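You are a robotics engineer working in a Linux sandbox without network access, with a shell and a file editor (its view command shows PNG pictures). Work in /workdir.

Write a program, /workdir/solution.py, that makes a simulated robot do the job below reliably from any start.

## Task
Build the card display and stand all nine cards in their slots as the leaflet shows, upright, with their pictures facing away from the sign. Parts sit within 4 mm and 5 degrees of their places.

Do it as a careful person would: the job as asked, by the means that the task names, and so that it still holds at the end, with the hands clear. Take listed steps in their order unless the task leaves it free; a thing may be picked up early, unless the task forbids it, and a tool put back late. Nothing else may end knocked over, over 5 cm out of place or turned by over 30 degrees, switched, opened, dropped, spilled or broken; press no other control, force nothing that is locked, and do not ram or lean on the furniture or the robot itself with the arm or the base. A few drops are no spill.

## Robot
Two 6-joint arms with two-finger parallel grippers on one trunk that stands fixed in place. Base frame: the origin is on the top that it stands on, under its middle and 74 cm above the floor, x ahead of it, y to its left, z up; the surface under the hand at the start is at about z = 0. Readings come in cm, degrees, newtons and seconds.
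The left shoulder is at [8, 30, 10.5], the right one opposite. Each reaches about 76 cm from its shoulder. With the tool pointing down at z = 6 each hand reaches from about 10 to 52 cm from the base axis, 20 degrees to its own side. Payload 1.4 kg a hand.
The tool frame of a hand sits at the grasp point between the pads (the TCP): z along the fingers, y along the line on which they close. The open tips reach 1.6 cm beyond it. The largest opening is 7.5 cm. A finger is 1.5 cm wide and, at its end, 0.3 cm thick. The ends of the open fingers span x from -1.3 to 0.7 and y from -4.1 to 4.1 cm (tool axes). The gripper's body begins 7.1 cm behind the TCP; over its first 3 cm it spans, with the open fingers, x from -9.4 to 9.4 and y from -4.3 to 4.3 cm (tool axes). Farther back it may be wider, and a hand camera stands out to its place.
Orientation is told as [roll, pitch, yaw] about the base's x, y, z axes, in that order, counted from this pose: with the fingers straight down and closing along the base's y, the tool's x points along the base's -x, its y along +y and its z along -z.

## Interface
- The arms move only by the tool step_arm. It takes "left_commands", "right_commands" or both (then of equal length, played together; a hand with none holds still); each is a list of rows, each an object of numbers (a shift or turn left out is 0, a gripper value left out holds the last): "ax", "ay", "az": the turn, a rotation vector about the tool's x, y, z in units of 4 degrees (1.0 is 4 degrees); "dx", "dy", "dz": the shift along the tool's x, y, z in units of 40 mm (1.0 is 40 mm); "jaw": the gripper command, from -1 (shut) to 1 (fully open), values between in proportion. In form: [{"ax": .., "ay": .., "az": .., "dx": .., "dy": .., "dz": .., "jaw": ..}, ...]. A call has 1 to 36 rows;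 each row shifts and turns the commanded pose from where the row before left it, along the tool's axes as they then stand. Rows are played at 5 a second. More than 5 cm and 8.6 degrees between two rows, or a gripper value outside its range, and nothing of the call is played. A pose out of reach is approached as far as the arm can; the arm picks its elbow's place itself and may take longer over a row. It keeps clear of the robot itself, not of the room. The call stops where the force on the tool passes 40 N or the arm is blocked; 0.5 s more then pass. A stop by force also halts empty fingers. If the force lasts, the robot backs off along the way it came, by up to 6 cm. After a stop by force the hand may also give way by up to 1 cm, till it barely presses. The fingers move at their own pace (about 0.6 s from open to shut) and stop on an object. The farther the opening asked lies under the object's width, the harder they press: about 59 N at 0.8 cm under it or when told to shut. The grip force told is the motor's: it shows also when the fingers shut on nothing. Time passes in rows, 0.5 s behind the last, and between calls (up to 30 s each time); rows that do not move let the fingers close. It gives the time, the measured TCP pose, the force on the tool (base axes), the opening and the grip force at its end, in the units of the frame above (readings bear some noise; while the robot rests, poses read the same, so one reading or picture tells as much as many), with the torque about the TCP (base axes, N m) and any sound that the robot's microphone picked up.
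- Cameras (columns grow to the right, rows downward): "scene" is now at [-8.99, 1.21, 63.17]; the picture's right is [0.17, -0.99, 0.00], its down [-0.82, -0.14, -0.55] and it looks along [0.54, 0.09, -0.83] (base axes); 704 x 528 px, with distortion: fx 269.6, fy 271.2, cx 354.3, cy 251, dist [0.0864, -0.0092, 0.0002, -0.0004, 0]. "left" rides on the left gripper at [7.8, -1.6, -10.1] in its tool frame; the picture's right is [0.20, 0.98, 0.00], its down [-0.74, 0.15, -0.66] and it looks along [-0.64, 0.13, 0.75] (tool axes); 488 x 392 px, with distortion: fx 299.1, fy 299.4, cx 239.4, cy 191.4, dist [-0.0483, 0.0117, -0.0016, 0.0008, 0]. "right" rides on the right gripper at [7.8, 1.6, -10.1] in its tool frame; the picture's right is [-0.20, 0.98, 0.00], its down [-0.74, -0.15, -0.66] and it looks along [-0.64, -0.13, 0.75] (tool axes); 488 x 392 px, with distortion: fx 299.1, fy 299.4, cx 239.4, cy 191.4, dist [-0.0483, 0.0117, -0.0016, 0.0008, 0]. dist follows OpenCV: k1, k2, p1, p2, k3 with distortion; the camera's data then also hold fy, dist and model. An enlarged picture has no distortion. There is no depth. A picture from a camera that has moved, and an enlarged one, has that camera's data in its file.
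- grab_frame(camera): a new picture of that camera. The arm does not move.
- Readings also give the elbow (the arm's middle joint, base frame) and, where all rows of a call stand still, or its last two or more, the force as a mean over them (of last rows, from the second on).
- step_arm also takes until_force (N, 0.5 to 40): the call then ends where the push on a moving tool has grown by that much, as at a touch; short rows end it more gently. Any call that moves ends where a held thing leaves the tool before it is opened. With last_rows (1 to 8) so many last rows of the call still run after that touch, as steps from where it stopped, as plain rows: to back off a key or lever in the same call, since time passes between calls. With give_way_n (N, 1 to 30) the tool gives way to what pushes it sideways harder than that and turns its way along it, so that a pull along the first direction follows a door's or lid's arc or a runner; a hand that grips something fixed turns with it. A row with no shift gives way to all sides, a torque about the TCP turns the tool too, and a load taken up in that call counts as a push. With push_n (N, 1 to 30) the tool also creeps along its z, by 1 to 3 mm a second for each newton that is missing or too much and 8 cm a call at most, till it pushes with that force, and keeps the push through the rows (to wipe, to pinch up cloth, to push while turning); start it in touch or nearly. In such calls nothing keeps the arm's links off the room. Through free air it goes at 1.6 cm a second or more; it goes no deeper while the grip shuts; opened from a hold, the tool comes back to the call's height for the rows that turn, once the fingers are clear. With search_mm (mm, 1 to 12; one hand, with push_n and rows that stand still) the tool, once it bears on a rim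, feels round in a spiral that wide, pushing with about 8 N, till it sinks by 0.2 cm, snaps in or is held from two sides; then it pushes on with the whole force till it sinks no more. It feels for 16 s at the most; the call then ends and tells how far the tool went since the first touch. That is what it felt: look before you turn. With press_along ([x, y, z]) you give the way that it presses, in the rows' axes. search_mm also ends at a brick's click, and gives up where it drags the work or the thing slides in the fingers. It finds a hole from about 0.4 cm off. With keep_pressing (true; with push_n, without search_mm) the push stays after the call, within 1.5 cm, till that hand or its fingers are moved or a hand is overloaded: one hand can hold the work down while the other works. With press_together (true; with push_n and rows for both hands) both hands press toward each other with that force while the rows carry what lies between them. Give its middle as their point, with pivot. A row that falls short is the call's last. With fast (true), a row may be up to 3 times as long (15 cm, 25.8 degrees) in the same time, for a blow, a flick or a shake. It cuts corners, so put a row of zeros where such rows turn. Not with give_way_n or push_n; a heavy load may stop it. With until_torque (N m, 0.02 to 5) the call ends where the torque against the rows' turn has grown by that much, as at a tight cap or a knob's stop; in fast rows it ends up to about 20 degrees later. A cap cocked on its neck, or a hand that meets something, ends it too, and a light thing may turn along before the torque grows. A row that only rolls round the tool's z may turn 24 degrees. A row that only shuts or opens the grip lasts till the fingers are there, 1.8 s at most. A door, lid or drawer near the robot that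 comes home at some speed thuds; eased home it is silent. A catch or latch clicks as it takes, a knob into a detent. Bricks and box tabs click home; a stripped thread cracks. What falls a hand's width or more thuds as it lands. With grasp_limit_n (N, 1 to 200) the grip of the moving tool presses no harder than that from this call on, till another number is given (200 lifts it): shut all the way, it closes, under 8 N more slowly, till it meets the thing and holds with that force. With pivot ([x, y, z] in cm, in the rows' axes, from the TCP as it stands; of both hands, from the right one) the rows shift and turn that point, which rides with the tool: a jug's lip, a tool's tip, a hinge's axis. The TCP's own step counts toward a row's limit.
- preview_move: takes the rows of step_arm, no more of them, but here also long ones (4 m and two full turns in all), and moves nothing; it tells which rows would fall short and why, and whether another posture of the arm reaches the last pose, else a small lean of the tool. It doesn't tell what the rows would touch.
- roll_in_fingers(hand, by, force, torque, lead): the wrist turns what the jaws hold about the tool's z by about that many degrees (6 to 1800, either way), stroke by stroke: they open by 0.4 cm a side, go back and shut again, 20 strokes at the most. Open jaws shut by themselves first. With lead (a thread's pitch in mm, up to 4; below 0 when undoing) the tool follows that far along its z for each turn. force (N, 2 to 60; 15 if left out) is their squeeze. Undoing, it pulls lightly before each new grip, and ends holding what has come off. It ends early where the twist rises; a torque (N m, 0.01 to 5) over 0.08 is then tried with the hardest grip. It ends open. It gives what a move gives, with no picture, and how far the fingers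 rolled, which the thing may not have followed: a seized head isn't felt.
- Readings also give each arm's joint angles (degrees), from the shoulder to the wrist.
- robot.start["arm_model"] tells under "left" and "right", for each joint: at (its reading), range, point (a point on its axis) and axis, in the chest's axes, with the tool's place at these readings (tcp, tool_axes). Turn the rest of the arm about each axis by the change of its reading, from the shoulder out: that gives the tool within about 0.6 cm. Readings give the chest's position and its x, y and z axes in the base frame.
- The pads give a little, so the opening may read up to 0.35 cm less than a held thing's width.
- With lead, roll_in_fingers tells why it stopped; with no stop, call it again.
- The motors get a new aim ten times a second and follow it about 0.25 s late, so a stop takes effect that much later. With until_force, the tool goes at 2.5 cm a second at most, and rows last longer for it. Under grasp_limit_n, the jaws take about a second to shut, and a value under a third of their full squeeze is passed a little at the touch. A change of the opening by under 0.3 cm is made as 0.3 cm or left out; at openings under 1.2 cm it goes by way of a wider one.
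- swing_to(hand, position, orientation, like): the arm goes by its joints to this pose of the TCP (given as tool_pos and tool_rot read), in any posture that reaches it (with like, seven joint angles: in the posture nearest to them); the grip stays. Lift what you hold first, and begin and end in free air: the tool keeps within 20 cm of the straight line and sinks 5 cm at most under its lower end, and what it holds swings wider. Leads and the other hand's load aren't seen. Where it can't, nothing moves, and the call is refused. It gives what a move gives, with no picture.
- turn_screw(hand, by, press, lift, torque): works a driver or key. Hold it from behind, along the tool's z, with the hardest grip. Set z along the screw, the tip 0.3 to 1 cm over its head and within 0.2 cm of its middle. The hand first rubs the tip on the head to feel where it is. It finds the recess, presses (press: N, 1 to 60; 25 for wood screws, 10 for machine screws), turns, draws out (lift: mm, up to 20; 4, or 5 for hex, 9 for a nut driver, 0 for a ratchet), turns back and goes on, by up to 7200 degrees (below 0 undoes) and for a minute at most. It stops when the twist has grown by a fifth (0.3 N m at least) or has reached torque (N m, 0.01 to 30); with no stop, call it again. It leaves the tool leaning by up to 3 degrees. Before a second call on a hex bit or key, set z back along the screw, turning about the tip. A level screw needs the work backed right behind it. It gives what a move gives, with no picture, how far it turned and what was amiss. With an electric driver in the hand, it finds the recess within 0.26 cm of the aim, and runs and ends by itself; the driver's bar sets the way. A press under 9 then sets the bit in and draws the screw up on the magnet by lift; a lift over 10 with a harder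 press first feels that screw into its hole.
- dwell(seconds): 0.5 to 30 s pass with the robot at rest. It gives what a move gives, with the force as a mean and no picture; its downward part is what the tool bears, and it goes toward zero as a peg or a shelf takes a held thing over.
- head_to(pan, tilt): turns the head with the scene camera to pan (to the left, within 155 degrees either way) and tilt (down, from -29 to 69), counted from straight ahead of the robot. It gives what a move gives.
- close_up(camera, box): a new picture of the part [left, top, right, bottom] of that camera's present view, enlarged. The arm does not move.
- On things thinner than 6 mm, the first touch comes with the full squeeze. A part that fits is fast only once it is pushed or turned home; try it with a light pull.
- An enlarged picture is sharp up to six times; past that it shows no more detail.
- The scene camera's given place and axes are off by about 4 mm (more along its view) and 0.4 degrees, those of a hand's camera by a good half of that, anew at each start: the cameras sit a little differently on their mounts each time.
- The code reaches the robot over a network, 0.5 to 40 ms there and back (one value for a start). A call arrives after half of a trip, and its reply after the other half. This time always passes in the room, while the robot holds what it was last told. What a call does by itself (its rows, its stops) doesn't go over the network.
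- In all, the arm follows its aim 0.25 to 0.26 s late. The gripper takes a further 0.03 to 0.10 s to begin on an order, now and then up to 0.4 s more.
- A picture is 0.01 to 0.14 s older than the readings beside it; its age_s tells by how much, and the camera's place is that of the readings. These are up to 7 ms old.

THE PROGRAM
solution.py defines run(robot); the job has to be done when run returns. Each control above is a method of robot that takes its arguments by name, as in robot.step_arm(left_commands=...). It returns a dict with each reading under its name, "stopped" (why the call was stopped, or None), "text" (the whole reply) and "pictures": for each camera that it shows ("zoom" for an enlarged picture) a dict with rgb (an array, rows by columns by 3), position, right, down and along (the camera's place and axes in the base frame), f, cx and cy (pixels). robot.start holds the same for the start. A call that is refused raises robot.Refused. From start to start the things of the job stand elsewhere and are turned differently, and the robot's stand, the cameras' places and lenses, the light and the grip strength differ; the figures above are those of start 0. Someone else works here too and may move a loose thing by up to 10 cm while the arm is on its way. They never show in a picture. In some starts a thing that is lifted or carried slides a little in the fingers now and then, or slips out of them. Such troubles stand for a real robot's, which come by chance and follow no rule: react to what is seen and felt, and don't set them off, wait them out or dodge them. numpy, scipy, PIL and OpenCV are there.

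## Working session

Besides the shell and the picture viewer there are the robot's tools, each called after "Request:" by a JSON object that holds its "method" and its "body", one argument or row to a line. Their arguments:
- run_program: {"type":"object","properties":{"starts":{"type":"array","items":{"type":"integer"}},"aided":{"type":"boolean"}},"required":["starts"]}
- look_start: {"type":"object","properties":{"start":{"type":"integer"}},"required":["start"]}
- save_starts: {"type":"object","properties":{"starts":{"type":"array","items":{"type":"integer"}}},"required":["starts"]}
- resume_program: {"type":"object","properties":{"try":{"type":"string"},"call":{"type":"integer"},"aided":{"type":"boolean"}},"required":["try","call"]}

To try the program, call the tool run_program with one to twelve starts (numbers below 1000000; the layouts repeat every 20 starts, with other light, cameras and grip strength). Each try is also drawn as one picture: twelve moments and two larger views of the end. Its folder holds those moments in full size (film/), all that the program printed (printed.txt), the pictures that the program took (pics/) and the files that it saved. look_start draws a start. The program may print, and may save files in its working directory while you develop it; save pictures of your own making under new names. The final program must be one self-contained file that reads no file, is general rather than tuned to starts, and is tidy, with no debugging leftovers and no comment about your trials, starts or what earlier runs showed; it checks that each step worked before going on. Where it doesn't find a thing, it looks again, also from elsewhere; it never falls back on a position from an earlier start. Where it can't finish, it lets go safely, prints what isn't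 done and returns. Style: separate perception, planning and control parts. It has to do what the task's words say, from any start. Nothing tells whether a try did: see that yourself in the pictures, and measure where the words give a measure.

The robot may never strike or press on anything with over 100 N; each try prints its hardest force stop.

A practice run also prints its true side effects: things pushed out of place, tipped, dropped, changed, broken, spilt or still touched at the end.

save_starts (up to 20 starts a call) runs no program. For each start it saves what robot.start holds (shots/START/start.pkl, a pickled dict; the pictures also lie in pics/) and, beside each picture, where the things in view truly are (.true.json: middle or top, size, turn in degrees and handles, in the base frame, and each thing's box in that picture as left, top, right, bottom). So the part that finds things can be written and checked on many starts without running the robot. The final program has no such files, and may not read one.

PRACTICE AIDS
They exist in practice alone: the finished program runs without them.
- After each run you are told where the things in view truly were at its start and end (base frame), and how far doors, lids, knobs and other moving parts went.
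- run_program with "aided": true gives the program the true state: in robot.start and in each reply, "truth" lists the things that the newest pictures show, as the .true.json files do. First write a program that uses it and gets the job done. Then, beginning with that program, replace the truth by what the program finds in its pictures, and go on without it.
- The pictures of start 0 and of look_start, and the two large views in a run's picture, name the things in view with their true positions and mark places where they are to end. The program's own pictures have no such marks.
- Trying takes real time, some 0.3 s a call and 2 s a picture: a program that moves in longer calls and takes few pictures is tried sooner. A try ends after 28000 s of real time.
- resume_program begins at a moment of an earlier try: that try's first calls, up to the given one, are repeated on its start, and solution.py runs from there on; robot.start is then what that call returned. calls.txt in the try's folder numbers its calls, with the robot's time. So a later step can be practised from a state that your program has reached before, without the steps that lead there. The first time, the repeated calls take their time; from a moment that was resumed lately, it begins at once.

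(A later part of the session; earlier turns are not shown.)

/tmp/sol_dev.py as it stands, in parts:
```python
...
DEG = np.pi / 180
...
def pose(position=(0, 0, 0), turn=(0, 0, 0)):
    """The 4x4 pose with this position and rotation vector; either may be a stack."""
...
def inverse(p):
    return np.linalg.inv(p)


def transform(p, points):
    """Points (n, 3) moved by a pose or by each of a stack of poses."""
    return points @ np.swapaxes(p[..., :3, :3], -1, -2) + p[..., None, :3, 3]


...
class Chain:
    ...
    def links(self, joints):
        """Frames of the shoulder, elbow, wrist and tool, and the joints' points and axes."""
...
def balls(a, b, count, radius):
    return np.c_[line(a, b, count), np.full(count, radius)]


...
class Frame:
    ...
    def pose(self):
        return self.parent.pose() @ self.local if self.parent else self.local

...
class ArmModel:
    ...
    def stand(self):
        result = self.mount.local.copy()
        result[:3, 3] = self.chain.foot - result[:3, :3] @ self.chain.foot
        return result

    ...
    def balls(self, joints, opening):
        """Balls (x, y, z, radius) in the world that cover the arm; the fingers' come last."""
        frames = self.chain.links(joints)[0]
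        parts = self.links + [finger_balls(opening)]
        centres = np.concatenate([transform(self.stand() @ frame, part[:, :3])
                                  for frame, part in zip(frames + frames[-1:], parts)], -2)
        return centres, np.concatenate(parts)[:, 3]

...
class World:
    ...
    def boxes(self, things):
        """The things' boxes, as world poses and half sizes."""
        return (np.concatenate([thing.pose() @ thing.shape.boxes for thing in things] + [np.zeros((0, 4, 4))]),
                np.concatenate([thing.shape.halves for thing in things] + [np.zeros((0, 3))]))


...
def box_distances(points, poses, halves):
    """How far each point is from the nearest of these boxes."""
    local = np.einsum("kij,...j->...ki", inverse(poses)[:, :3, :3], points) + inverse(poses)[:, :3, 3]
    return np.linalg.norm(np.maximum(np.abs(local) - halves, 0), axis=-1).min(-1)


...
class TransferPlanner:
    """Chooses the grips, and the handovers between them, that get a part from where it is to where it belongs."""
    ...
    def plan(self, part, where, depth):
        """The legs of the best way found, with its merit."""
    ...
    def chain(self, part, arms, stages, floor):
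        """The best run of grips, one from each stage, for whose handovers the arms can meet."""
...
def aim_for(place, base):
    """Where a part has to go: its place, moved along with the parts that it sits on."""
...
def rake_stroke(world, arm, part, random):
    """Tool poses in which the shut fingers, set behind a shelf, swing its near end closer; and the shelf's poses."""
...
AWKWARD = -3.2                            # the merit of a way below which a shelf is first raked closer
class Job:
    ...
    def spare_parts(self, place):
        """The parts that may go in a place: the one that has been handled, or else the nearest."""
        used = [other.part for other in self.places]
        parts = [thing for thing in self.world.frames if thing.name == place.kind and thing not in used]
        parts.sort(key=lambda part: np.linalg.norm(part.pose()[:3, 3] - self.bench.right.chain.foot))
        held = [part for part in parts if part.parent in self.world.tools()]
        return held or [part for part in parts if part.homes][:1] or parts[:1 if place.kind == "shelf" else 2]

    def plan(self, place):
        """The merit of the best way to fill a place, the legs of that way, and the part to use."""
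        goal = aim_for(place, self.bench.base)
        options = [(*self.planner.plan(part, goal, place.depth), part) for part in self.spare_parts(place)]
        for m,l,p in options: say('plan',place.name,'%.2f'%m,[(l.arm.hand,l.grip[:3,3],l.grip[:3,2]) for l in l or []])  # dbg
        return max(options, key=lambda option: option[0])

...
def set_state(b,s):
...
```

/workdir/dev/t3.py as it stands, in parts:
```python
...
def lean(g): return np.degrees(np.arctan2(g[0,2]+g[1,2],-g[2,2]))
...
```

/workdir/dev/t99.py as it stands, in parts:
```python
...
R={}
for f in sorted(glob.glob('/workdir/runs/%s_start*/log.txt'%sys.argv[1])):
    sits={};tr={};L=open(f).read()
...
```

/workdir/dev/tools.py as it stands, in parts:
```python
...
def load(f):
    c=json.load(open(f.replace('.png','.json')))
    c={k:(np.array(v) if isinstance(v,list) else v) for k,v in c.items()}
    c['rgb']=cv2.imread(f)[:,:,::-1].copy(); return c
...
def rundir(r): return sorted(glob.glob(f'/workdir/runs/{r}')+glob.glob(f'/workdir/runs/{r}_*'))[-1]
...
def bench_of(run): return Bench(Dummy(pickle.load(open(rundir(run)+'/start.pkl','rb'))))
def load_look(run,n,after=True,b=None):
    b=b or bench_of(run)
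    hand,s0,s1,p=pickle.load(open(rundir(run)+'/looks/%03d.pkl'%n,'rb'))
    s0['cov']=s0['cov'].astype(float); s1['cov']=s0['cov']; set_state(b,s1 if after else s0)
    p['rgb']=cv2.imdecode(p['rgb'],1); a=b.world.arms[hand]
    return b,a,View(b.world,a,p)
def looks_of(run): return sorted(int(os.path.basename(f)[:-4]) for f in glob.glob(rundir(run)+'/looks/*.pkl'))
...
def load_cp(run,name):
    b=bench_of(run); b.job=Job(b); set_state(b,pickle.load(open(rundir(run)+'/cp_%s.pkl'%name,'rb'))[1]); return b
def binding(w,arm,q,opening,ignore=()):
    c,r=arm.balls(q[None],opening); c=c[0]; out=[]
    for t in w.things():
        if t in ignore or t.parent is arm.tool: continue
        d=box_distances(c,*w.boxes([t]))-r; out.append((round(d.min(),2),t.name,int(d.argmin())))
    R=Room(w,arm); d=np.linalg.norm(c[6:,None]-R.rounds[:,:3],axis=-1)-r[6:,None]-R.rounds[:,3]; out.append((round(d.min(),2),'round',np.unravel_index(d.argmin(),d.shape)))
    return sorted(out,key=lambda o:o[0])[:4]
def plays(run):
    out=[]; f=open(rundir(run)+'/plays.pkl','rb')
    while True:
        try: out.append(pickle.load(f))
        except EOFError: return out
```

View /workdir/runs/063_start130/film.png

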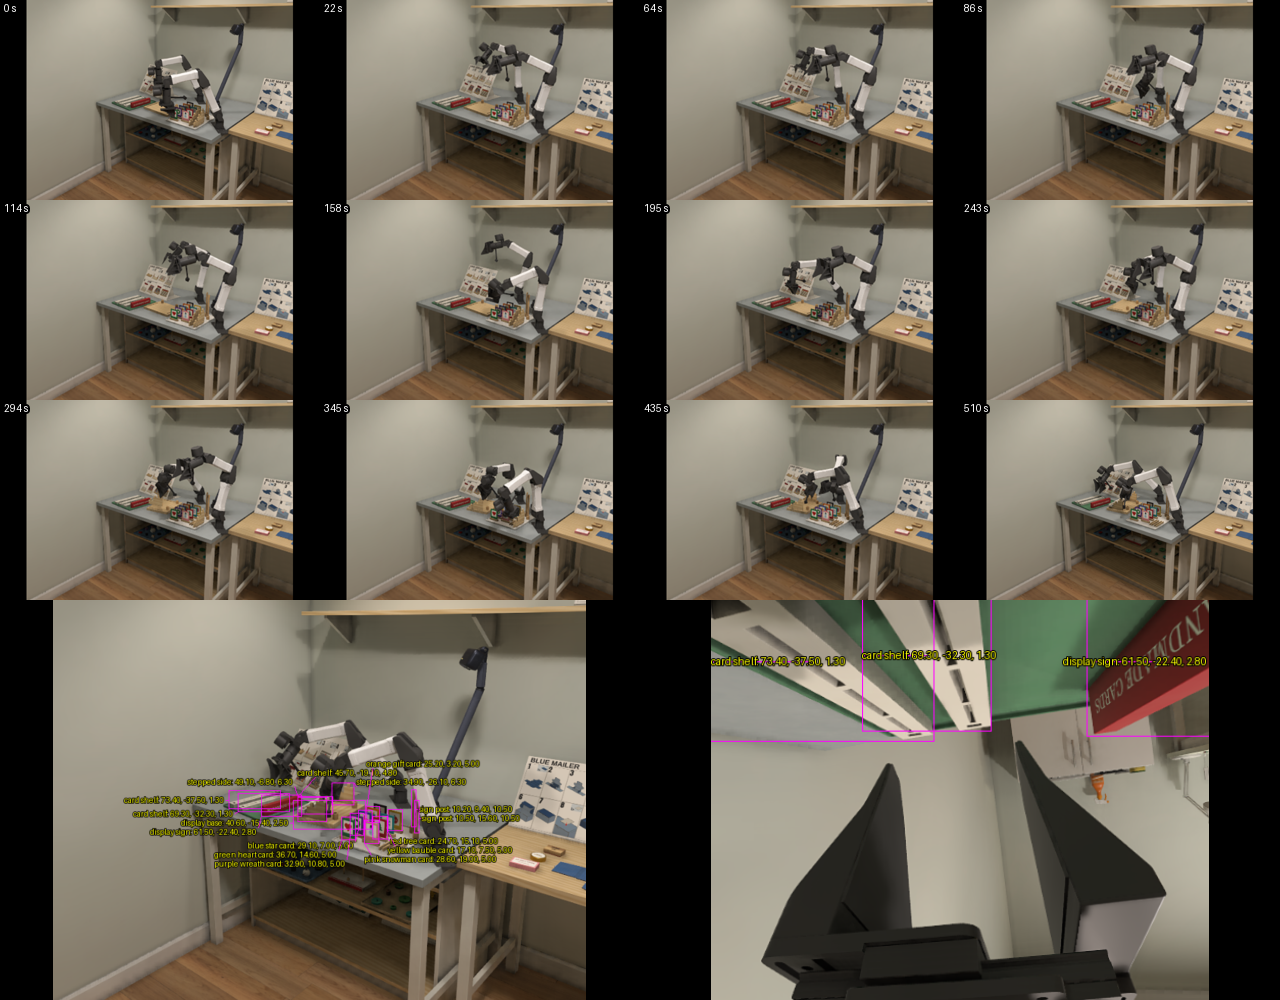

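```bash
cd /workdir/dev; cat > t113.py <<'EOF'
from tools import *
import re,collections
C=collections.Counter(); known=re.compile(r'^(clock|left_|right_|chest|head|left joints allow|right joints allow)')
for d in sorted(sum((glob.glob('/workdir/runs/%s_start*'%r) for r in sys.argv[1:]),[])):
    run=d.split('/')[-1]; L=looks_of(run)
    for p in plays(run):
        for l in (p['text'] or '').split('\n'):
            if l.strip() and not known.match(l):
                C[re.sub(r'[-\d.]+','#',l)[:110]]+=1
                if 'leant' in l:
                    n=max([k for k in L if k<=p['n']],default=L[0]); b,arm,v=load_look(run,n,True); a=b.world.arms[p['hand']]
                    print(run,p['n'],p['by'],p['held'],l,p['q'].round(0),[(float(x[0]),x[1],x[2]) for x in binding(b.world,a,p['q'],a.opening)[:2]])
for k,v in C.most_common(25): print(v,k)
EOF
python3 t113.py 051 061 062 2>&1 | cut -c1-250 | tail -70
```

```text
051_start101 275 glide<approach None the right forearm leant on something, up to 5 N [ -9.  65.  37.  45.  55. -41.] [(0.73, 'leaflet', 6), (0.73, 'shelf', 48)]
051_start110 302 follow<travel None the right forearm leant on something, up to 6 N [-15.  48.  57.  41.  54. -42.] [(0.95, 'leaflet', 6), (4.87, 'shelf', 48)]
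061_start132 288 glide<approach None the right forearm leant on something, up to 6 N [ -6.  55.  52.  43.  60. -42.] [(0.68, 'sign', 74), (0.89, 'shelf', 48)]
061_start139 318 follow<travel None the right forearm leant on something, up to 8 N [-14.  47.  52.  52.  58. -54.] [(1.36, 'leaflet', 6), (6.27, 'shelf', 48)]
061_start139 320 glide<approach None the right forearm leant on something, up to 9 N [-15.  47.  51.  52.  58. -54.] [(1.2, 'leaflet', 6), (6.39, 'shelf', 48)]
061_start139 321 glide<approach None the right forearm leant on something, up to 39 N [-13.  47.  49.  46.  60. -51.] [(1.47, 'leaflet', 6), (7.94, 'shelf', 48)]
061_start139 324 follow<travel None the right forearm leant on something, up to 6 N [-18.  42.  58.  39.  78.  23.] [(1.97, 'leaflet', 6), (7.53, 'shelf', 46)]
061_start142 294 follow<travel None the right upper arm leant on something, up to 5 N [-20.  59.  31.  48.  76.  30.] [(2.35, 'leaflet', 6), (6.18, 'shelf', 46)]
062_start130 256 follow<travel None the right forearm leant on something, up to 9 N [-14.  48.  56.  41.  54. -42.] [(0.91, 'leaflet', 6), (5.05, 'shelf', 48)]
418 hardest press of base, trunk or arm so far: # N
418 stops so far: #
8 the right forearm leant on something, up to # N
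1 stopped in row # (right hand): the arm was blocked (forearm on something outside); the commanded pose is now t
1 the right upper arm leant on something, up to # N
```

```bash
cd /workdir/dev; cat > t114.py <<'EOF'
from tools import *
import re,collections
out=[]
for d in sorted(sum((glob.glob('/workdir/runs/%s_start*'%r) for r in sys.argv[1:]),[])):
    run=d.split('/')[-1]; L=looks_of(run); cache={}; b=bench_of(run)
    for p in plays(run):
        if p['hand']!='right' or p['q'][0]>12: continue
        n=max([k for k in L if k<=p['n']],default=L[0])
        if n not in cache:
            hand,s0,s1,pic=pickle.load(open(rundir(run)+'/looks/%03d.pkl'%n,'rb')); s1['cov']=s0['cov'].astype(float); cache={n:s1}
            set_state(b,s1)
        if not b.leaflet.known: continue
        a=b.right; c,r=a.balls(p['q'][None],5.5); dd=(box_distances(c[0],*b.world.boxes([b.leaflet]))-r)[:18]
        if dd.min()<2.5:
            corner=transform(b.leaflet.pose()@pose(turn=-30*DEG*X),np.array([[21,0,29.7]]))
            fr=a.chain.links(p['q'])[0]
            loc=transform(inverse(a.stand()@fr[1]),corner)[0]; up=transform(inverse(a.stand()@fr[0]),corner)[0]
            out.append((run,p['n'],'leant' in (p['text'] or ''),dd.min(),dd.argmin(),loc,up,p['q']))
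pickle.dump(out,open('/tmp/lean.pkl','wb'))
last=None
for o in out:
    if o[3]<1.3 or o[2]:
        key=(o[0],o[2],tuple(o[5].round(0)))
        if key!=last: print(o[0],o[1],'LEAN' if o[2] else '-','%.2f'%o[3],o[4],o[5].round(1),o[6].round(1))
        last=key
EOF
python3 t114.py 050 051 061 062 2>&1 | cut -c1-200 | tail -120
```

```text
050_start61 333 - 1.21 6 [ 0.2 -7.2  2.9] [-2.1 -7.2 28.5]
050_start61 371 - 1.26 6 [ 2.7 -5.7  1.2] [ 1.7 -5.7 28.8]
050_start61 373 - 1.16 6 [ 2.5 -5.7  1.3] [ 1.4 -5.7 28.8]
050_start72 309 LEAN 1.06 6 [ 0.7 -6.3  0.5] [ 0.3 -6.3 27.2]
050_start72 310 - 1.08 6 [ 0.8 -6.3  0.4] [ 0.4 -6.3 27.2]
050_start72 352 - 1.06 6 [ 1.8 -5.8  0.1] [ 1.5 -5.8 27.4]
050_start72 401 - 0.61 6 [-2.3 -7.   1.7] [-2.8 -7.  25.6]
050_start76 349 LEAN 1.51 6 [ 2.6 -6.  -0.8] [ 2.4 -6.  27.7]
050_start76 351 LEAN 1.11 6 [ 2.1 -6.  -0.2] [ 1.7 -6.  27.7]
050_start76 352 - 0.75 6 [ 1.5 -5.9  0.7] [ 0.9 -5.9 27.8]
050_start76 353 - 0.68 6 [ 1.4 -5.9  0.8] [ 0.8 -5.9 27.8]
050_start79 365 - 1.30 6 [-1.8 -6.9  0.5] [-1.6 -6.9 25.4]
050_start79 368 - 0.93 6 [-2.7 -6.8  0.5] [-2.6 -6.8 25.3]
050_start79 378 - 1.24 6 [ 5.8 -1.8 -1.5] [ 5.9 -1.8 25.5]
050_start80 413 - 1.05 3 [-8.9 -9.   1.9] [-6.6 -9.  20.2]
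050_start80 416 - 1.12 3 [-9.  -9.  -0.5] [-6.5 -9.  20.2]
050_start80 417 - 1.14 3 [-9.  -9.1 -0.5] [-6.5 -9.1 20.2]
050_start80 427 - 1.25 3 [-9.1 -9.3  2.1] [-6.8 -9.3 20. ]
050_start82 279 - 1.13 2 [-5.  -7.7 -7.3] [-2.1 -7.7 17.8]
050_start82 282 - 0.70 2 [-10.1  -8.6  -6.2] [-6.3 -8.6 16.4]
050_start82 285 - 0.64 2 [-11.8  -8.6  -2.5] [-6.6 -8.6 16.3]
050_start82 313 - 1.03 2 [-4.8 -8.2 -8.5] [-3.6 -8.2 17.4]
050_start82 322 - 1.08 2 [-9.8 -8.9 -6.8] [-6.4 -8.9 16.3]
050_start82 324 - 1.11 2 [-11.3  -8.9  -3.8] [-6.3 -8.9 16.3]
050_start87 350 - 0.98 3 [-5.9 -7.5  0.4] [-4.  -7.5 22. ]
050_start87 352 - 1.01 3 [-5.9 -7.5  0.2] [-4.  -7.5 22. ]
050_start87 353 - 0.98 3 [-5.8 -7.5 -1. ] [-4.  -7.5 22. ]
050_start88 375 - 1.10 4 [-4.2 -6.7 -2.8] [-2.7 -6.7 22.1]
050_start88 385 - 0.89 4 [ 0.8 -4.9 -4. ] [ 1.6 -4.9 22.7]
051_start101 275 LEAN 0.73 6 [ 0.  -6.9  3.6] [-2.9 -6.9 28.6]
051_start101 276 - 0.49 6 [-0.4 -7.   4.4] [-3.9 -7.  28.5]
051_start101 279 - 0.34 6 [-0.4 -7.   4.7] [-4.3 -7.  28.4]
051_start102 239 - 1.04 2 [-5.  -7.7 -7.4] [-2.1 -7.7 17.7]
051_start102 242 - 0.57 2 [-10.1  -8.6  -6.2] [-6.2 -8.6 16.3]
051_start102 248 - 0.65 2 [-11.4  -8.7  -3. ] [-6.2 -8.7 16.3]
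051_start102 279 - 1.06 2 [-4.8 -8.3 -8.6] [-3.6 -8.3 17.3]
051_start102 292 - 0.98 2 [-9.8 -9.  -6.9] [-6.3 -9.  16.2]
051_start102 296 - 1.06 2 [-10.9  -8.9  -4.3] [-5.9 -8.9 16.3]
051_start102 348 - 0.36 2 [-11.   -9.7  -1.3] [-6.6 -9.7 17.5]
051_start107 342 - 1.04 3 [-4.8 -7.3 -3.4] [-3.1 -7.3 21.4]
051_start107 352 - 0.97 4 [-2.1 -6.  -4. ] [-0.6 -6.  22. ]
051_start109 329 - 1.19 4 [-7.6 -8.1  1.1] [-5.9 -8.1 21.4]
051_start109 332 - 1.15 4 [-7.6 -8.2  2.1] [-6.1 -8.2 21.3]
051_start110 302 LEAN 0.95 6 [ 1.2 -5.4 -2.2] [ 2.2 -5.4 25.3]
061_start132 288 LEAN 1.27 6 [ 0.8 -6.4  0.3] [ 0.5 -6.4 27.2]
061_start132 289 - 1.19 6 [ 0.8 -6.4  0.4] [ 0.4 -6.4 27.2]
061_start132 401 - 0.73 6 [-1.1 -6.5  0.2] [-0.9 -6.5 25.8]
061_start136 353 - 0.88 6 [ 1.3 -6.  -0.4] [ 1.1 -6.  27.1]
061_start136 368 - 0.57 6 [ 1.8 -5.4 -0.1] [ 1.6 -5.4 27.2]
061_start136 369 - 0.32 6 [ 1.4 -5.3  0.1] [ 1.2 -5.3 27.2]
061_start139 318 LEAN 1.36 6 [ 2.4 -5.1 -3. ] [ 3.7 -5.1 25.5]
061_start139 321 LEAN 1.47 6 [ 1.8 -5.5 -2.8] [ 3.3 -5.5 25.5]
061_start139 324 LEAN 1.97 6 [ 4.5 -3.5 -4. ] [ 5.9 -3.5 25.3]
061_start139 328 - 1.11 6 [ 4.5 -3.5 -2.1] [ 4.9 -3.5 25.5]
061_start139 361 - 1.15 6 [-2.  -6.9  0.8] [-1.8 -6.9 25.3]
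061_start139 364 - 1.04 6 [-2.2 -6.9  0.4] [-1.9 -6.9 25.3]
061_start140 558 - 1.18 3 [-7.9 -8.8 -1.5] [-5.7 -8.8 20.7]
061_start141 274 - 1.18 6 [-0.2 -7.4  3. ] [-2.5 -7.4 28.1]
061_start141 276 - 1.01 6 [-0.3 -7.5  3.6] [-3.2 -7.5 28. ]
061_start141 315 - 1.28 6 [ 3.6 -5.1 -0.5] [ 3.  -5.1 28.6]
061_start141 316 - 1.15 6 [ 3.4 -5.1  0.6] [ 2.7 -5.1 28.6]
061_start142 294 LEAN 2.35 6 [-2.  -9.3  1.6] [-2.4 -9.3 25.6]
062_start120 424 - 1.09 3 [-9.6 -9.5  3.1] [-7.7 -9.5 19.9]
062_start120 426 - 1.19 3 [-9.5 -9.5  2.6] [-7.5 -9.5 20. ]
062_start120 427 - 1.21 3 [-9.7 -9.5  0.2] [-7.4 -9.5 20.1]
062_start120 436 - 1.19 3 [-9.6 -9.5  1.3] [-7.4 -9.5 20.1]
062_start120 438 - 1.13 3 [-9.7 -9.4  1.6] [-7.5 -9.4 20. ]
062_start120 444 - 1.03 3 [-9.8 -9.5  2.9] [-7.9 -9.5 19.9]
062_start121 293 - 1.29 6 [ 2.4 -6.   0.7] [ 1.1 -6.  28.6]
062_start122 352 - 1.17 2 [-5.4 -7.9 -7.3] [-2.4 -7.9 17.6]
062_start122 354 - 1.11 2 [-5.5 -7.9 -7.3] [-2.5 -7.9 17.6]
062_start122 355 - 0.77 2 [-10.1  -8.8  -6.4] [-6.3 -8.8 16.3]
062_start122 359 - 0.84 2 [-11.3  -8.8  -3.4] [-6.1 -8.8 16.3]
062_start122 393 - 1.22 2 [-6.2 -8.6 -8.4] [-4.4 -8.6 16.9]
062_start122 402 - 0.73 2 [-8.3 -8.6 -7.7] [-5.6 -8.6 16.6]
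062_start122 404 - 0.68 2 [-8.5 -8.6 -7.5] [-5.7 -8.6 16.6]
062_start122 405 - 0.69 2 [-8.5 -8.6 -7.5] [-5.7 -8.6 16.6]
062_start122 408 - 0.90 2 [-9.4 -8.6 -5.6] [-5.1 -8.6 16.8]
062_start127 384 - 1.06 3 [-6.1 -7.5 -1.2] [-3.4 -7.5 21.2]
062_start127 386 - 1.09 3 [-6.  -7.5 -1.4] [-3.3 -7.5 21.2]
062_start127 387 - 0.82 3 [-5.9 -7.5 -2.8] [-3.9 -7.5 21.1]
062_start127 397 - 1.21 3 [-2.4 -6.4 -4. ] [-0.9 -6.4 21.8]
062_start128 341 - 1.16 4 [-4.  -6.4 -1.8] [-1.7 -6.4 22.3]
062_start128 344 - 0.82 4 [-4.3 -6.4 -2.5] [-2.7 -6.4 22.2]
062_start128 353 - 0.93 4 [-0.9 -5.5 -3.7] [ 0.3 -5.5 22.6]
062_start128 355 - 1.16 4 [-1.2 -5.5 -3.8] [ 0.9 -5.5 22.6]
062_start129 307 - 1.28 4 [-4.3 -6.8 -1.7] [-1.9 -6.8 22.2]
062_start129 310 - 1.09 4 [-4.2 -6.8 -2.5] [-2.5 -6.8 22.2]
062_start130 256 LEAN 0.91 6 [ 1.  -5.5 -1.9] [ 1.9 -5.5 25.4]
```

```bash
cd /workdir/dev; cat > t115.py <<'EOF'
from tools import *
import re
for d in sorted(sum((glob.glob('/workdir/runs/%s_start*'%r) for r in sys.argv[1:]),[])):
    run=d.split('/')[-1]; out=[]
    for n in sorted(int(re.findall(r'\d+',os.path.basename(f))[0]) for f in glob.glob(d+'/cp_fill*')):
        b=load_cp(run,'fill%d'%n); j=b.job
        todo=[p for p in j.places if not p.part]
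        if not todo or todo[0].kind not in ('shelf','sign'): continue
        p=todo[0]; res=[]
        for extra in (0,1):
            for a in b.world.arms.values():
                if extra: a.links[1]=np.vstack([a.links[1],balls((0,-3.6,0),(0,3.6,0),2,3.2)])
            part=j.spare_parts(p)[0]; b.random=np.random.default_rng(0); pl=TransferPlanner(b.world,b.random)
            m,legs=pl.plan(part,aim_for(p,b.base),p.depth); s='%.1f'%max(m,-9.9)
            if m<AWKWARD and p.kind=='shelf':
                way,_=rake_stroke(b.world,b.right,part,b.random); s+='r' if way is not None else 'L' if not b.leaflet.homes else 'X'
            res.append(s)
        out.append(p.name[0]+' '+'>'.join(res))
    print(run,' | '.join(out),flush=True)
EOF
time (OMP_NUM_THREADS=1 OPENBLAS_NUM_THREADS=1 python3 t115.py 061 > /tmp/o1.txt 2>&1 & sleep 5; OMP_NUM_THREADS=1 OPENBLAS_NUM_THREADS=1 python3 t115.py 062 > /tmp/o2.txt 2>&1; wait); cat /tmp/o1.txt /tmp/o2.txt
```

```text
rake 276 gap 0.51 slack 15.0 behind 0.90 swing 22 [-0.5   0.56 -0.66]
rake 235 gap 0.51 slack 15.0 behind 0.90 swing 22 [-0.5   0.56 -0.66]
061_start132 f -3.3L>-4.4L | m -9.9r>-9.9r | b -9.9L>-9.9L | s -4.0>-4.0
rake 491 gap 0.60 slack 15.0 behind 0.75 swing 22 [-0.53  0.39 -0.75]
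rake 476 gap 0.60 slack 15.0 behind 0.75 swing 22 [-0.53  0.39 -0.75]
rake 217 gap 0.55 slack 14.0 behind 1.05 swing 31 [-0.27  0.71 -0.65]
rake 168 gap 0.47 slack 15.0 behind 1.20 swing 31 [-0.38  0.7  -0.61]
061_start133 f -2.7>-2.7 | m -3.4r>-3.4r | b -9.9r>-9.9r | s -4.0>-4.0
rake 667 gap 0.60 slack 15.0 behind 0.60 swing 22 [-0.71  0.29 -0.64]
rake 667 gap 0.60 slack 15.0 behind 0.60 swing 22 [-0.71  0.29 -0.64]
rake 383 gap 0.60 slack 8.6 behind 0.90 swing 31 [-0.48  0.58 -0.66]
rake 382 gap 0.60 slack 8.6 behind 0.90 swing 31 [-0.48  0.58 -0.66]
061_start134 f -1.8>-1.8 | m -3.6r>-3.6r | b -9.9r>-9.9r | s -4.0>-4.0
rake 451 gap 0.60 slack 15.0 behind 0.75 swing 22 [-0.55  0.47 -0.69]
rake 422 gap 0.60 slack 15.0 behind 0.75 swing 22 [-0.55  0.47 -0.69]
rake 143 gap 0.44 slack 9.3 behind 1.20 swing 31 [-0.39  0.68 -0.62]
rake 79 gap 0.30 slack 13.7 behind 1.50 swing 31 [-0.4   0.7  -0.59]
061_start135 f -2.2>-2.2 | m -4.1r>-4.5r | b -9.9r>-9.9r | s -4.0>-4.0
rake 236 gap 0.60 slack 15.0 behind 0.90 swing 22 [-0.14  0.54 -0.83]
rake 210 gap 0.60 slack 15.0 behind 0.90 swing 22 [-0.14  0.54 -0.83]
rake 43 gap 0.31 slack 15.0 behind 1.80 swing 31 [ 0.13  0.79 -0.59]
rake 4 gap 0.20 slack 15.0 behind 1.95 swing 31 [-0.01  0.81 -0.59]
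061_start136 f -2.1>-2.1 | m -9.9r>-9.9r | b -9.9r>-9.9r | s -4.0>-4.0
rake 188 gap 0.60 slack 11.1 behind 1.05 swing 31 [-0.29  0.68 -0.68]
rake 140 gap 0.32 slack 14.2 behind 1.05 swing 31 [-0.21  0.73 -0.65]
061_start137 f -2.9>-2.9 | m -3.2>-3.2 | b -9.9r>-9.9r | s -4.0>-4.0
rake 634 gap 0.60 slack 15.0 behind 0.75 swing 22 [-0.41  0.39 -0.82]
rake 613 gap 0.60 slack 15.0 behind 0.75 swing 22 [-0.43  0.45 -0.78]
rake 343 gap 0.54 slack 10.4 behind 1.05 swing 31 [-0.47  0.6  -0.65]
rake 287 gap 0.60 slack 7.7 behind 1.05 swing 31 [-0.46  0.55 -0.7 ]
061_start138 f -1.8>-1.8 | m -3.6r>-3.6r | b -9.9r>-9.9r | s -4.0>-4.0
rake 398 gap 0.60 slack 15.0 behind 0.90 swing 22 [-0.16  0.54 -0.83]
rake 116 gap 0.44 slack 13.4 behind 1.50 swing 31 [-0.22  0.73 -0.65]
rake 20 gap 0.31 slack 15.0 behind 1.95 swing 31 [-0.14  0.84 -0.53]
061_start139 f -2.0>-2.0 | m -3.1>-9.9r | b -9.9r>-9.9r | s -4.0>-4.0
rake 483 gap 0.60 slack 15.0 behind 0.90 swing 22 [-0.45  0.58 -0.67]
rake 483 gap 0.60 slack 15.0 behind 0.90 swing 22 [-0.45  0.58 -0.67]
rake 114 gap 0.41 slack 9.9 behind 1.65 swing 31 [-0.47  0.67 -0.58]
rake 114 gap 0.41 slack 9.9 behind 1.65 swing 31 [-0.47  0.67 -0.58]
061_start140 f -8.1L>-8.1L | m -9.9r>-9.9r | b -9.9r>-9.9r | s -4.0>-4.0
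rake 433 gap 0.60 slack 15.0 behind 0.75 swing 22 [-0.52  0.4  -0.75]
rake 173 gap 0.45 slack 15.0 behind 1.20 swing 31 [-0.4   0.67 -0.62]
rake 119 gap 0.39 slack 15.0 behind 1.20 swing 31 [-0.4   0.67 -0.62]
061_start141 f -1.8>-1.8 | m -3.1>-3.7r | b -9.9r>-9.9r | s -4.0>-4.0
rake 446 gap 0.60 slack 13.3 behind 0.75 swing 31 [-0.61  0.43 -0.66]
rake 421 gap 0.60 slack 15.0 behind 0.90 swing 31 [-0.56  0.5  -0.66]
061_start142 f -1.8>-1.8 | m -2.3>-2.3 | b -9.9r>-9.9r | s -4.0>-4.0
rake 603 gap 0.56 slack 10.5 behind 0.60 swing 22 [-0.67  0.3  -0.68]
rake 575 gap 0.60 slack 15.0 behind 0.75 swing 22 [-0.39  0.41 -0.82]
rake 341 gap 0.60 slack 9.6 behind 1.05 swing 31 [-0.49  0.6  -0.64]
rake 297 gap 0.55 slack 10.2 behind 1.05 swing 31 [-0.44  0.63 -0.65]
061_start143 f -1.9>-1.9 | m -3.6r>-3.6r | b -9.9r>-9.9r | s -4.0>-4.0
rake 467 gap 0.60 slack 15.0 behind 0.90 swing 22 [-0.3   0.63 -0.72]
rake 467 gap 0.60 slack 15.0 behind 0.90 swing 22 [-0.3   0.63 -0.72]
rake 90 gap 0.35 slack 9.5 behind 1.65 swing 31 [-0.47  0.67 -0.58]
rake 90 gap 0.35 slack 9.5 behind 1.65 swing 31 [-0.47  0.67 -0.58]
062_start120 f -8.6L>-8.6L | m -9.9r>-9.9r | b -9.9r>-9.9r | s -4.0>-4.0
rake 411 gap 0.60 slack 15.0 behind 0.75 swing 22 [-0.43  0.37 -0.82]
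rake 177 gap 0.48 slack 15.0 behind 1.20 swing 31 [-0.39  0.67 -0.62]
rake 130 gap 0.44 slack 15.0 behind 1.20 swing 31 [-0.39  0.67 -0.62]
062_start121 f -1.8>-1.8 | m -3.2>-3.6r | b -9.9r>-9.9r | s -4.0>-4.0
rake 177 gap 0.38 slack 15.0 behind 1.05 swing 22 [-0.29  0.61 -0.74]
rake 177 gap 0.38 slack 15.0 behind 1.05 swing 22 [-0.29  0.61 -0.74]
062_start122 f -2.4>-2.4 | m -9.9r>-9.9r | b -9.9L>-9.9L | s -4.0>-4.0
rake 616 gap 0.60 slack 15.0 behind 0.75 swing 22 [-0.62  0.37 -0.69]
rake 589 gap 0.60 slack 15.0 behind 0.75 swing 22 [-0.53  0.44 -0.73]
rake 346 gap 0.60 slack 10.0 behind 1.05 swing 31 [-0.48  0.6  -0.64]
rake 291 gap 0.53 slack 10.5 behind 1.05 swing 31 [-0.43  0.63 -0.65]
062_start123 f -1.8>-1.8 | m -3.7r>-3.7r | b -9.9r>-9.9r | s -4.0>-4.0
rake 601 gap 0.60 slack 15.0 behind 0.90 swing 31 [-0.51  0.53 -0.67]
rake 511 gap 0.60 slack 15.0 behind 0.90 swing 31 [-0.54  0.52 -0.66]
062_start124 f -1.8>-1.8 | m -2.3>-2.3 | b -9.9r>-9.9r | s -4.0>-4.0
rake 334 gap 0.60 slack 15.0 behind 1.05 swing 31 [-0.49  0.52 -0.7 ]
rake 334 gap 0.60 slack 15.0 behind 1.05 swing 31 [-0.49  0.52 -0.7 ]
062_start125 f -1.8>-1.8 | m -2.3>-2.3 | b -9.9r>-9.9r | s -4.0>-4.0
rake 595 gap 0.60 slack 15.0 behind 0.60 swing 22 [-0.61  0.32 -0.73]
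rake 595 gap 0.60 slack 15.0 behind 0.60 swing 22 [-0.61  0.32 -0.73]
rake 331 gap 0.60 slack 13.0 behind 0.90 swing 31 [-0.72  0.43 -0.55]
rake 331 gap 0.60 slack 13.0 behind 0.90 swing 31 [-0.72  0.43 -0.55]
062_start126 f -1.9>-1.9 | m -3.6r>-3.6r | b -9.9r>-9.9r | s -4.0>-4.0
rake 374 gap 0.60 slack 15.0 behind 0.90 swing 22 [-0.16  0.57 -0.8 ]
rake 374 gap 0.60 slack 15.0 behind 0.90 swing 22 [-0.16  0.57 -0.8 ]
rake 58 gap 0.29 slack 14.4 behind 1.65 swing 31 [-0.35  0.64 -0.68]
rake 58 gap 0.29 slack 14.4 behind 1.65 swing 31 [-0.35  0.64 -0.68]
062_start127 f -9.9L>-9.9L | m -9.9r>-9.9r | b -9.9r>-9.9r | s -4.0>-4.0
rake 391 gap 0.60 slack 15.0 behind 0.90 swing 22 [-0.3   0.58 -0.75]
rake 391 gap 0.60 slack 15.0 behind 0.90 swing 22 [-0.3   0.58 -0.75]
rake 62 gap 0.33 slack 15.0 behind 1.80 swing 31 [-0.25  0.78 -0.57]
rake 62 gap 0.33 slack 15.0 behind 1.80 swing 31 [-0.25  0.78 -0.57]
062_start128 f -7.2L>-7.2L | m -6.0r>-6.0r | b -9.9r>-9.9r | s -4.0>-4.0
rake 198 gap 0.51 slack 15.0 behind 1.05 swing 31 [-0.2   0.73 -0.65]
rake 198 gap 0.51 slack 15.0 behind 1.05 swing 31 [-0.2   0.73 -0.65]
062_start129 f -2.0>-2.0 | m -3.0>-3.0 | b -9.9r>-9.9r | s -4.0>-4.0
rake 200 gap 0.54 slack 15.0 behind 1.05 swing 31 [-0.19  0.74 -0.65]
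rake 75 gap 0.35 slack 15.0 behind 1.65 swing 31 [-0.28  0.64 -0.72]
062_start130 f -2.0>-2.0 | m -2.7>-3.0 | b -9.9r>-9.9r | s -4.0>-4.0
rake 624 gap 0.60 slack 15.0 behind 0.75 swing 22 [-0.41  0.48 -0.78]
rake 561 gap 0.60 slack 15.0 behind 0.90 swing 22 [-0.44  0.51 -0.74]
rake 287 gap 0.59 slack 9.0 behind 1.05 swing 31 [-0.38  0.64 -0.67]
rake 229 gap 0.58 slack 8.8 behind 1.05 swing 31 [-0.17  0.74 -0.65]
062_start131 f -2.0>-2.0 | m -3.5r>-3.5r | b -9.9r>-9.9r | s -4.0>-4.0
real	1m14.971s
user	2m18.192s
sys	0m1.577s
```

```bash
cd /workdir; sed -n 140,420p src/50_planning.py
```

```text
                gaps = self.room.gaps(moves[-1], self.opening, self.load)
                best = np.argmax(np.minimum(gaps, self.gap + 1.2) - 0.02 * lengths)
                way += list(moves[3::4, best] if lengths[best] > 4 else moves[-1:, best])
        return way

    def connect(self, start, goal, tries):
        self.set_ends(start, goal)
        if self.free(start, goal):
            return [start, goal]
        trees, arm = [[(start, None)], [(goal, None)]], self.room.arm
        for attempt in range(tries):
            grown, other = trees[attempt % 2], trees[1 - attempt % 2]
            middle = grown[self.random.integers(len(grown))][0] if attempt % 4 < 2 else (start + goal) / 2
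            scatter = self.random.uniform(5, 20 + attempt / 15) * self.random.standard_normal(6) / np.sqrt(LEVERS)
            aim = np.clip(middle + scatter - np.abs(scatter[1]) * np.eye(6)[1], TRUE_LOW + 5, TRUE_HIGH - 5)
            if arm.slack(aim) > 0 and close_to_home(arm, aim):
                reached = self.grow(grown, aim)
                if reached is not None and self.grow(other, reached) is reached:
                    halves = [self.branch(tree) for tree in trees]
                    return self.shortened(halves[0][::-1] + halves[1][1:])
        return None

    def grow(self, tree, aim):
        nearest = np.linalg.norm((np.array([posture for posture, _ in tree]) - aim) * LEVERS, axis=1).argmin()
        reached = self.reach(tree[nearest][0], aim)
        if reached is not aim and np.linalg.norm((reached - tree[nearest][0]) * LEVERS) < 2:
            return None
        tree.append((reached, nearest))
        return reached

    @staticmethod
    def branch(tree):
        postures, index = [], len(tree) - 1
        while index is not None:
            posture, index = tree[index]
            postures.append(posture)
        return postures

    def shortened(self, way):
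        for _ in range(3):
            index = 1
            while index < len(way) - 1:
                before, corner, after = way[index - 1:index + 2]
                if self.free(before, after):
                    del way[index]
                    continue
                pulled = corner + self.random.uniform(0.2, 0.6, 6) * ((before + after) / 2 - corner)
                if self.free(before, pulled) and self.free(pulled, after):
                    way[index] = pulled
                index += 1
        return way


FINGER_ROOM = 2.0          # how much wider than a part the fingers open
PAD_POINTS = np.array([(x, 0, z) for x in (-0.5, 0.4) for z in (1.3, 0.7, 0.0, -0.7)])
MOUTH_GAP = 0.45           # how far over its mouth a part is aimed before it goes in
TILTS = np.array([0, -7, 7, -14, 14]) * DEG       # a part that lies loose rolls into line with the pads


def finger_opening(width):
    return min(width + FINGER_ROOM, OPEN)


def box_distances(points, poses, halves):
    """How far each point is from the nearest of these boxes."""
    local = np.einsum("kij,...j->...ki", inverse(poses)[:, :3, :3], points) + inverse(poses)[:, :3, 3]
    return np.linalg.norm(np.maximum(np.abs(local) - halves, 0), axis=-1).min(-1)


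class Grips:
    """Ways for one arm to hold a part: tool poses in the part's frame, widths, and how good each is."""

    def __init__(self, poses, widths, merits):
        self.poses, self.widths, self.merits = poses, widths, merits

    @classmethod
    def of(cls, arm, shape, poses, widths, least_overlap):
        """Those whose pads lie well on the part while the gripper's body keeps off it."""
        body = arm.links[-1]
        gaps = (box_distances(transform(poses, body[:, :3]), shape.boxes, shape.halves) - body[:, 3]).min(1)
        overlap = (box_distances(transform(poses, PAD_POINTS), shape.boxes, shape.halves) < 0.02).mean(1)
        twist = shape.weight * np.linalg.norm(np.cross(poses[:, :3, 3] - shape.middle, poses[:, :3, 1]), axis=1) / 100
        return cls(poses, widths, -0.6 * (1 - overlap) - (twist / 0.14) ** 2)[(gaps > 0.7) & (overlap > least_overlap)]

    def __len__(self):
        return len(self.poses)

    def __add__(self, other):
        return Grips(np.r_[self.poses, other.poses], np.r_[self.widths, other.widths], np.r_[self.merits, other.merits])

    def __getitem__(self, index):
        return Grips(self.poses[index], self.widths[index], self.merits[index])


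class Station:
    """Each grip's worth where a part is taken or left, with the tool's pose and its way off with open fingers."""

    def __init__(self, room, shape, where, depth, grips):
        arm, count = room.arm, len(grips)
        tilts = TILTS if depth == 0 else TILTS[:1]
        rolled = pose(shape.middle, np.outer(tilts, shape.long_axis)) @ pose(-shape.middle)
        turns = (rolled[:, None] @ shape.turns).reshape(-1, 4, 4)
        tools = (where @ turns[:, None] @ grips.poses).reshape(-1, 4, 4)
        widths, rise = np.tile(grips.widths, len(turns)), (depth + MOUTH_GAP) * Z
        slack = np.minimum(*(arm.slack(arm.solve(each)) for each in (tools, shifted(tools, rise))))
        ranks = np.argsort(np.argsort(-np.minimum(slack, 30).reshape(-1, count), 0), 0).ravel()
        gaps, exits = np.full(len(tools), -9.0), np.zeros((len(tools), 3))
        for width in np.unique(widths):
            chosen = np.flatnonzero((slack > LEAST_SLACK) & (ranks < 12) & (widths == width))
            gaps[chosen], exits[chosen] = self.clearances(room, tools[chosen], width, rise)
        merits = np.where(gaps > LEAST_GAP, -0.4 / np.maximum(gaps, 0.1) - 3.0 / np.clip(slack, 1, 15), -np.inf)
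        merits -= np.repeat((tilts / TILTS.max()) ** 2, len(shape.turns) * count)
        best = merits.reshape(-1, count).argmax(0) * count + np.arange(count)
        self.merits, self.tools, self.exits = merits[best], tools[best], exits[best]

    @staticmethod
    def clearances(room, tools, width, rise):
        arm, opening = room.arm, finger_opening(width)
        gaps, exits = room.gaps(arm.solve(tools), opening), np.zeros((len(tools), 3))
        for share in (0.0, 0.5, 1.0):
            free = gaps > LEAST_GAP
            gaps[free] = np.minimum(gaps[free], room.gaps(arm.solve(shifted(tools[free], share * rise)), width))
        back, best = -tools[:, :3, 2], np.full(len(tools), -9.0)
        for way in (back, unit(back + Z), unit(back * (1, 1, 0.1)), unit(back * (1, 1, 0) + 3 * Z)):
            postures = [arm.solve(shifted(tools, length * way)) for length in (2, 4)]
            open_to_try = np.flatnonzero((gaps > LEAST_GAP) & (best < 0.8) & (arm.slack(postures[1]) > LEAST_SLACK))
            rating = np.minimum(*(room.gaps(each[open_to_try], opening) for each in postures))
            better = rating > best[open_to_try] + 0.1
            exits[open_to_try[better]], best[open_to_try[better]] = way[open_to_try[better]], rating[better]
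        return np.minimum(gaps, best + 0.1), exits


def straight_way(room, tool, direction, least, most, opening, load=None):
    """Postures along a straight line: this far at least, and on while there is room."""
    lengths = np.linspace(0, most, 2 + int(most / 0.5))
    postures = room.arm.solve(shifted(tool, np.outer(lengths, direction)))
    slack = room.arm.slack(postures)
    gaps = room.gaps(postures, opening, load)
    fine = (slack > 0.5) & ((lengths <= least + 0.01) | (gaps > np.minimum(np.maximum.accumulate(gaps), 1.0) - 0.05))
    return postures[:max(1, int(np.cumprod(fine).sum()))]


class GripperSpace:
    """How far each point near a gripper is from it, so that two grips on one part are quickly compared."""
    LOW, HIGH, CELL = np.array([-18.0, -10, -30]), np.array([16.0, 10, 8]), 0.5

    def __init__(self, arm, opening):
        wrist = balls((-4.4, 0, -20), (-4.4, 0, -24), 2, 6.0)
        self.balls = np.vstack([arm.links[-1], finger_balls(opening), wrist])
        axes = [np.arange(low, high, self.CELL, dtype=np.float32) for low, high in zip(self.LOW, self.HIGH)]
        self.field = np.full([len(axis) for axis in axes], 9, np.float32)
        for *centre, radius in self.balls.astype(np.float32):
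            x, y, z = np.ix_(*((axis - at) ** 2 for axis, at in zip(axes, centre)))
            np.minimum(self.field, np.sqrt(x + y + z) - radius, out=self.field)

    def gaps(self, poses, other, other_poses):
        """The gap between the grippers for each pair of tool poses."""
        result = np.zeros((len(poses), len(other_poses)))
        points = transform(other_poses, other.balls[:, :3]).astype(np.float32)
        for row, to_tool in zip(result, inverse(poses).astype(np.float32)):
            cells = np.rint((points @ to_tool[:3, :3].T + (to_tool[:3, 3] - self.LOW)) / self.CELL).astype(int)
            cells = np.clip(cells, 0, np.array(self.field.shape) - 1)
            row[:] = (self.field[cells[..., 0], cells[..., 1], cells[..., 2]] - other.balls[:, 3]).min(1)
        return result


MEETING_LOW, MEETING_HIGH = np.array([18.0, -22, 16]), np.array([48.0, 22, 46])
HANDOVER_COST, FAILURE_COST, MOST_GRIPS = 1.3, 1.6, 130


class Leg:
    """One arm's share in moving a part: its grip, and the part's pose when it takes over from the other arm."""

    def __init__(self, arm, grip, width):
        self.arm, self.grip, self.width, self.meeting = arm, grip, width, None

    @classmethod
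    def of(cls, arm):
        """The leg on which an arm now is."""
        return cls(arm, inverse(arm.held().local), arm.held().width)

    def grips(self):
        return Grips(self.grip[None], np.array([self.width]), np.zeros(1))


class TransferPlanner:
    """Chooses the grips, and the handovers between them, that get a part from where it is to where it belongs."""

    def __init__(self, world, random):
        self.world, self.random = world, random
        self.arms = list(world.arms.values())
        self.spaces, self.grips = {}, {}
        self.failures = []      # where something went wrong: the part, the leg, and how far the leg is to blame

    def space(self, arm, width):
        if (arm, width) not in self.spaces:
            self.spaces[arm, width] = GripperSpace(arm, finger_opening(width))
        return self.spaces[arm, width]

    def all_grips(self, arm, shape, rescue=False):
        if (arm, shape, rescue) not in self.grips:
            chosen, overlap = shape.rescues == rescue, 0.2 if rescue else 0.3
            self.grips[arm, shape, rescue] = Grips.of(arm, shape, shape.grips[chosen], shape.widths[chosen], overlap)
        return self.grips[arm, shape, rescue]

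    def rated(self, arm, part, where, depth, grips):
        room = Room(self.world, arm, [part], other_arm=False)
        merits = Station(room, part.shape, where, depth, grips).merits if len(grips) else 0.0
        for failed, leg, blame in self.failures:
            if failed is part and leg.arm is arm:
                shifts, turns = size_of(inverse(leg.grip) @ grips.poses)
                merits = merits - blame * FAILURE_COST * np.exp(-(shifts / 2.5) ** 2 - (turns / (20 * DEG)) ** 2)
        return Grips(grips.poses, grips.widths, grips.merits + merits)

    def best_leg(self, part, wheres, depth, choice=lambda grips: grips):
        """The best grip of either arm on a part that stays in its place, and has room at each of these poses."""
        options = []
        for arm in self.arms:
            grips = choice(self.all_grips(arm, part.shape))
            for where in wheres:
                grips = self.rated(arm, part, where, depth, grips[np.isfinite(grips.merits)])
            options += [(merit, Leg(arm, *grip)) for merit, *grip in zip(grips.merits, grips.poses, grips.widths)]
        merit, leg = max(options, key=lambda option: option[0], default=(-np.inf, None))
        return leg if np.isfinite(merit) else None

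    def some(self, grips):
        """The better grips, with chance in the choice so that they differ."""
        order = np.argsort(-grips.merits - self.random.uniform(0, 1, len(grips)))[:MOST_GRIPS]
        return grips[order[np.isfinite(grips.merits[order])]]

    def plan(self, part, where, depth):
        """The legs of the best way found, with its merit."""
        shape, options, starts, ends = part.shape, [], {}, {}
        for arm in self.arms:
            grips = self.all_grips(arm, shape)
            ends[arm] = self.rated(arm, part, where, depth, grips)
            if part.parent not in self.world.tools():
                starts[arm] = self.rated(arm, part, part.pose(), part.depth, grips)
                direct = Grips(grips.poses, grips.widths, starts[arm].merits + ends[arm].merits - grips.merits)
                if part.pose()[2, 2] < 0.7 and shape.rescues.any():
                    rescues = self.all_grips(arm, shape, rescue=True)
                    starts[arm] += self.rated(arm, part, part.pose(), part.depth, rescues)
            elif part.parent is arm.tool:
                starts[arm] = Leg.of(arm).grips()
                direct = self.rated(arm, part, where, depth, starts[arm])
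            else:
                continue
            best = direct.merits.argmax()
            options.append((direct.merits[best], [Leg(arm, direct.poses[best], direct.widths[best])]))
        merit, legs = max(options, key=lambda option: option[0])
        stages = {arm: [self.some(grips)] for arm, grips in starts.items() if np.isfinite(grips.merits).any()}
        for count in (1, 2, 3):
            for first, before in stages.items():
                arms = [self.arms[(self.arms.index(first) + k) % 2] for k in range(count + 1)]
                if count > 1:
                    before.append(self.some(self.between(arms[-2], shape, before[-1], arms[-3])))
                bound = before[0].merits.max() + ends[arms[-1]].merits.max(initial=-np.inf) - count * HANDOVER_COST
                if bound > merit:
                    found = self.chain(part, arms, before + [self.some(ends[arms[-1]])], merit)
                    merit, legs = found or (merit, legs)
        return merit, legs if np.isfinite(merit) else None

    def between(self, arm, shape, before, giver):
        """Grips that may serve on the way, rated by the room that they leave to the giver's."""
        grips = self.all_grips(arm, shape)
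        grips = grips[self.random.permutation(len(grips))[:3 * MOST_GRIPS]]
        fits = self.pairings(giver, before[:20], arm, grips)
        return Grips(grips.poses, grips.widths, np.where(np.isfinite(fits).any(0), grips.merits, -np.inf))

    def pairings(self, giver, given, taker, taken):
        """The merit of each handover from one of these grips to one of those."""
        gaps = np.zeros((len(given), len(taken)))
        for width, other_width in itertools.product(np.unique(given.widths), np.unique(taken.widths)):
            rows, columns = np.flatnonzero(given.widths == width), np.flatnonzero(taken.widths == other_width)
            gaps[np.ix_(rows, columns)] = self.space(giver, width).gaps(
                given.poses[rows], self.space(taker, other_width), taken.poses[columns])
        return np.where(gaps > 0.8, -0.5 / np.clip(gaps, 0.8, 3.0) - HANDOVER_COST, -np.inf)

    def chain(self, part, arms, stages, floor):
        """The best run of grips, one from each stage, for whose handovers the arms can meet."""
        if not all(map(len, stages)):
```

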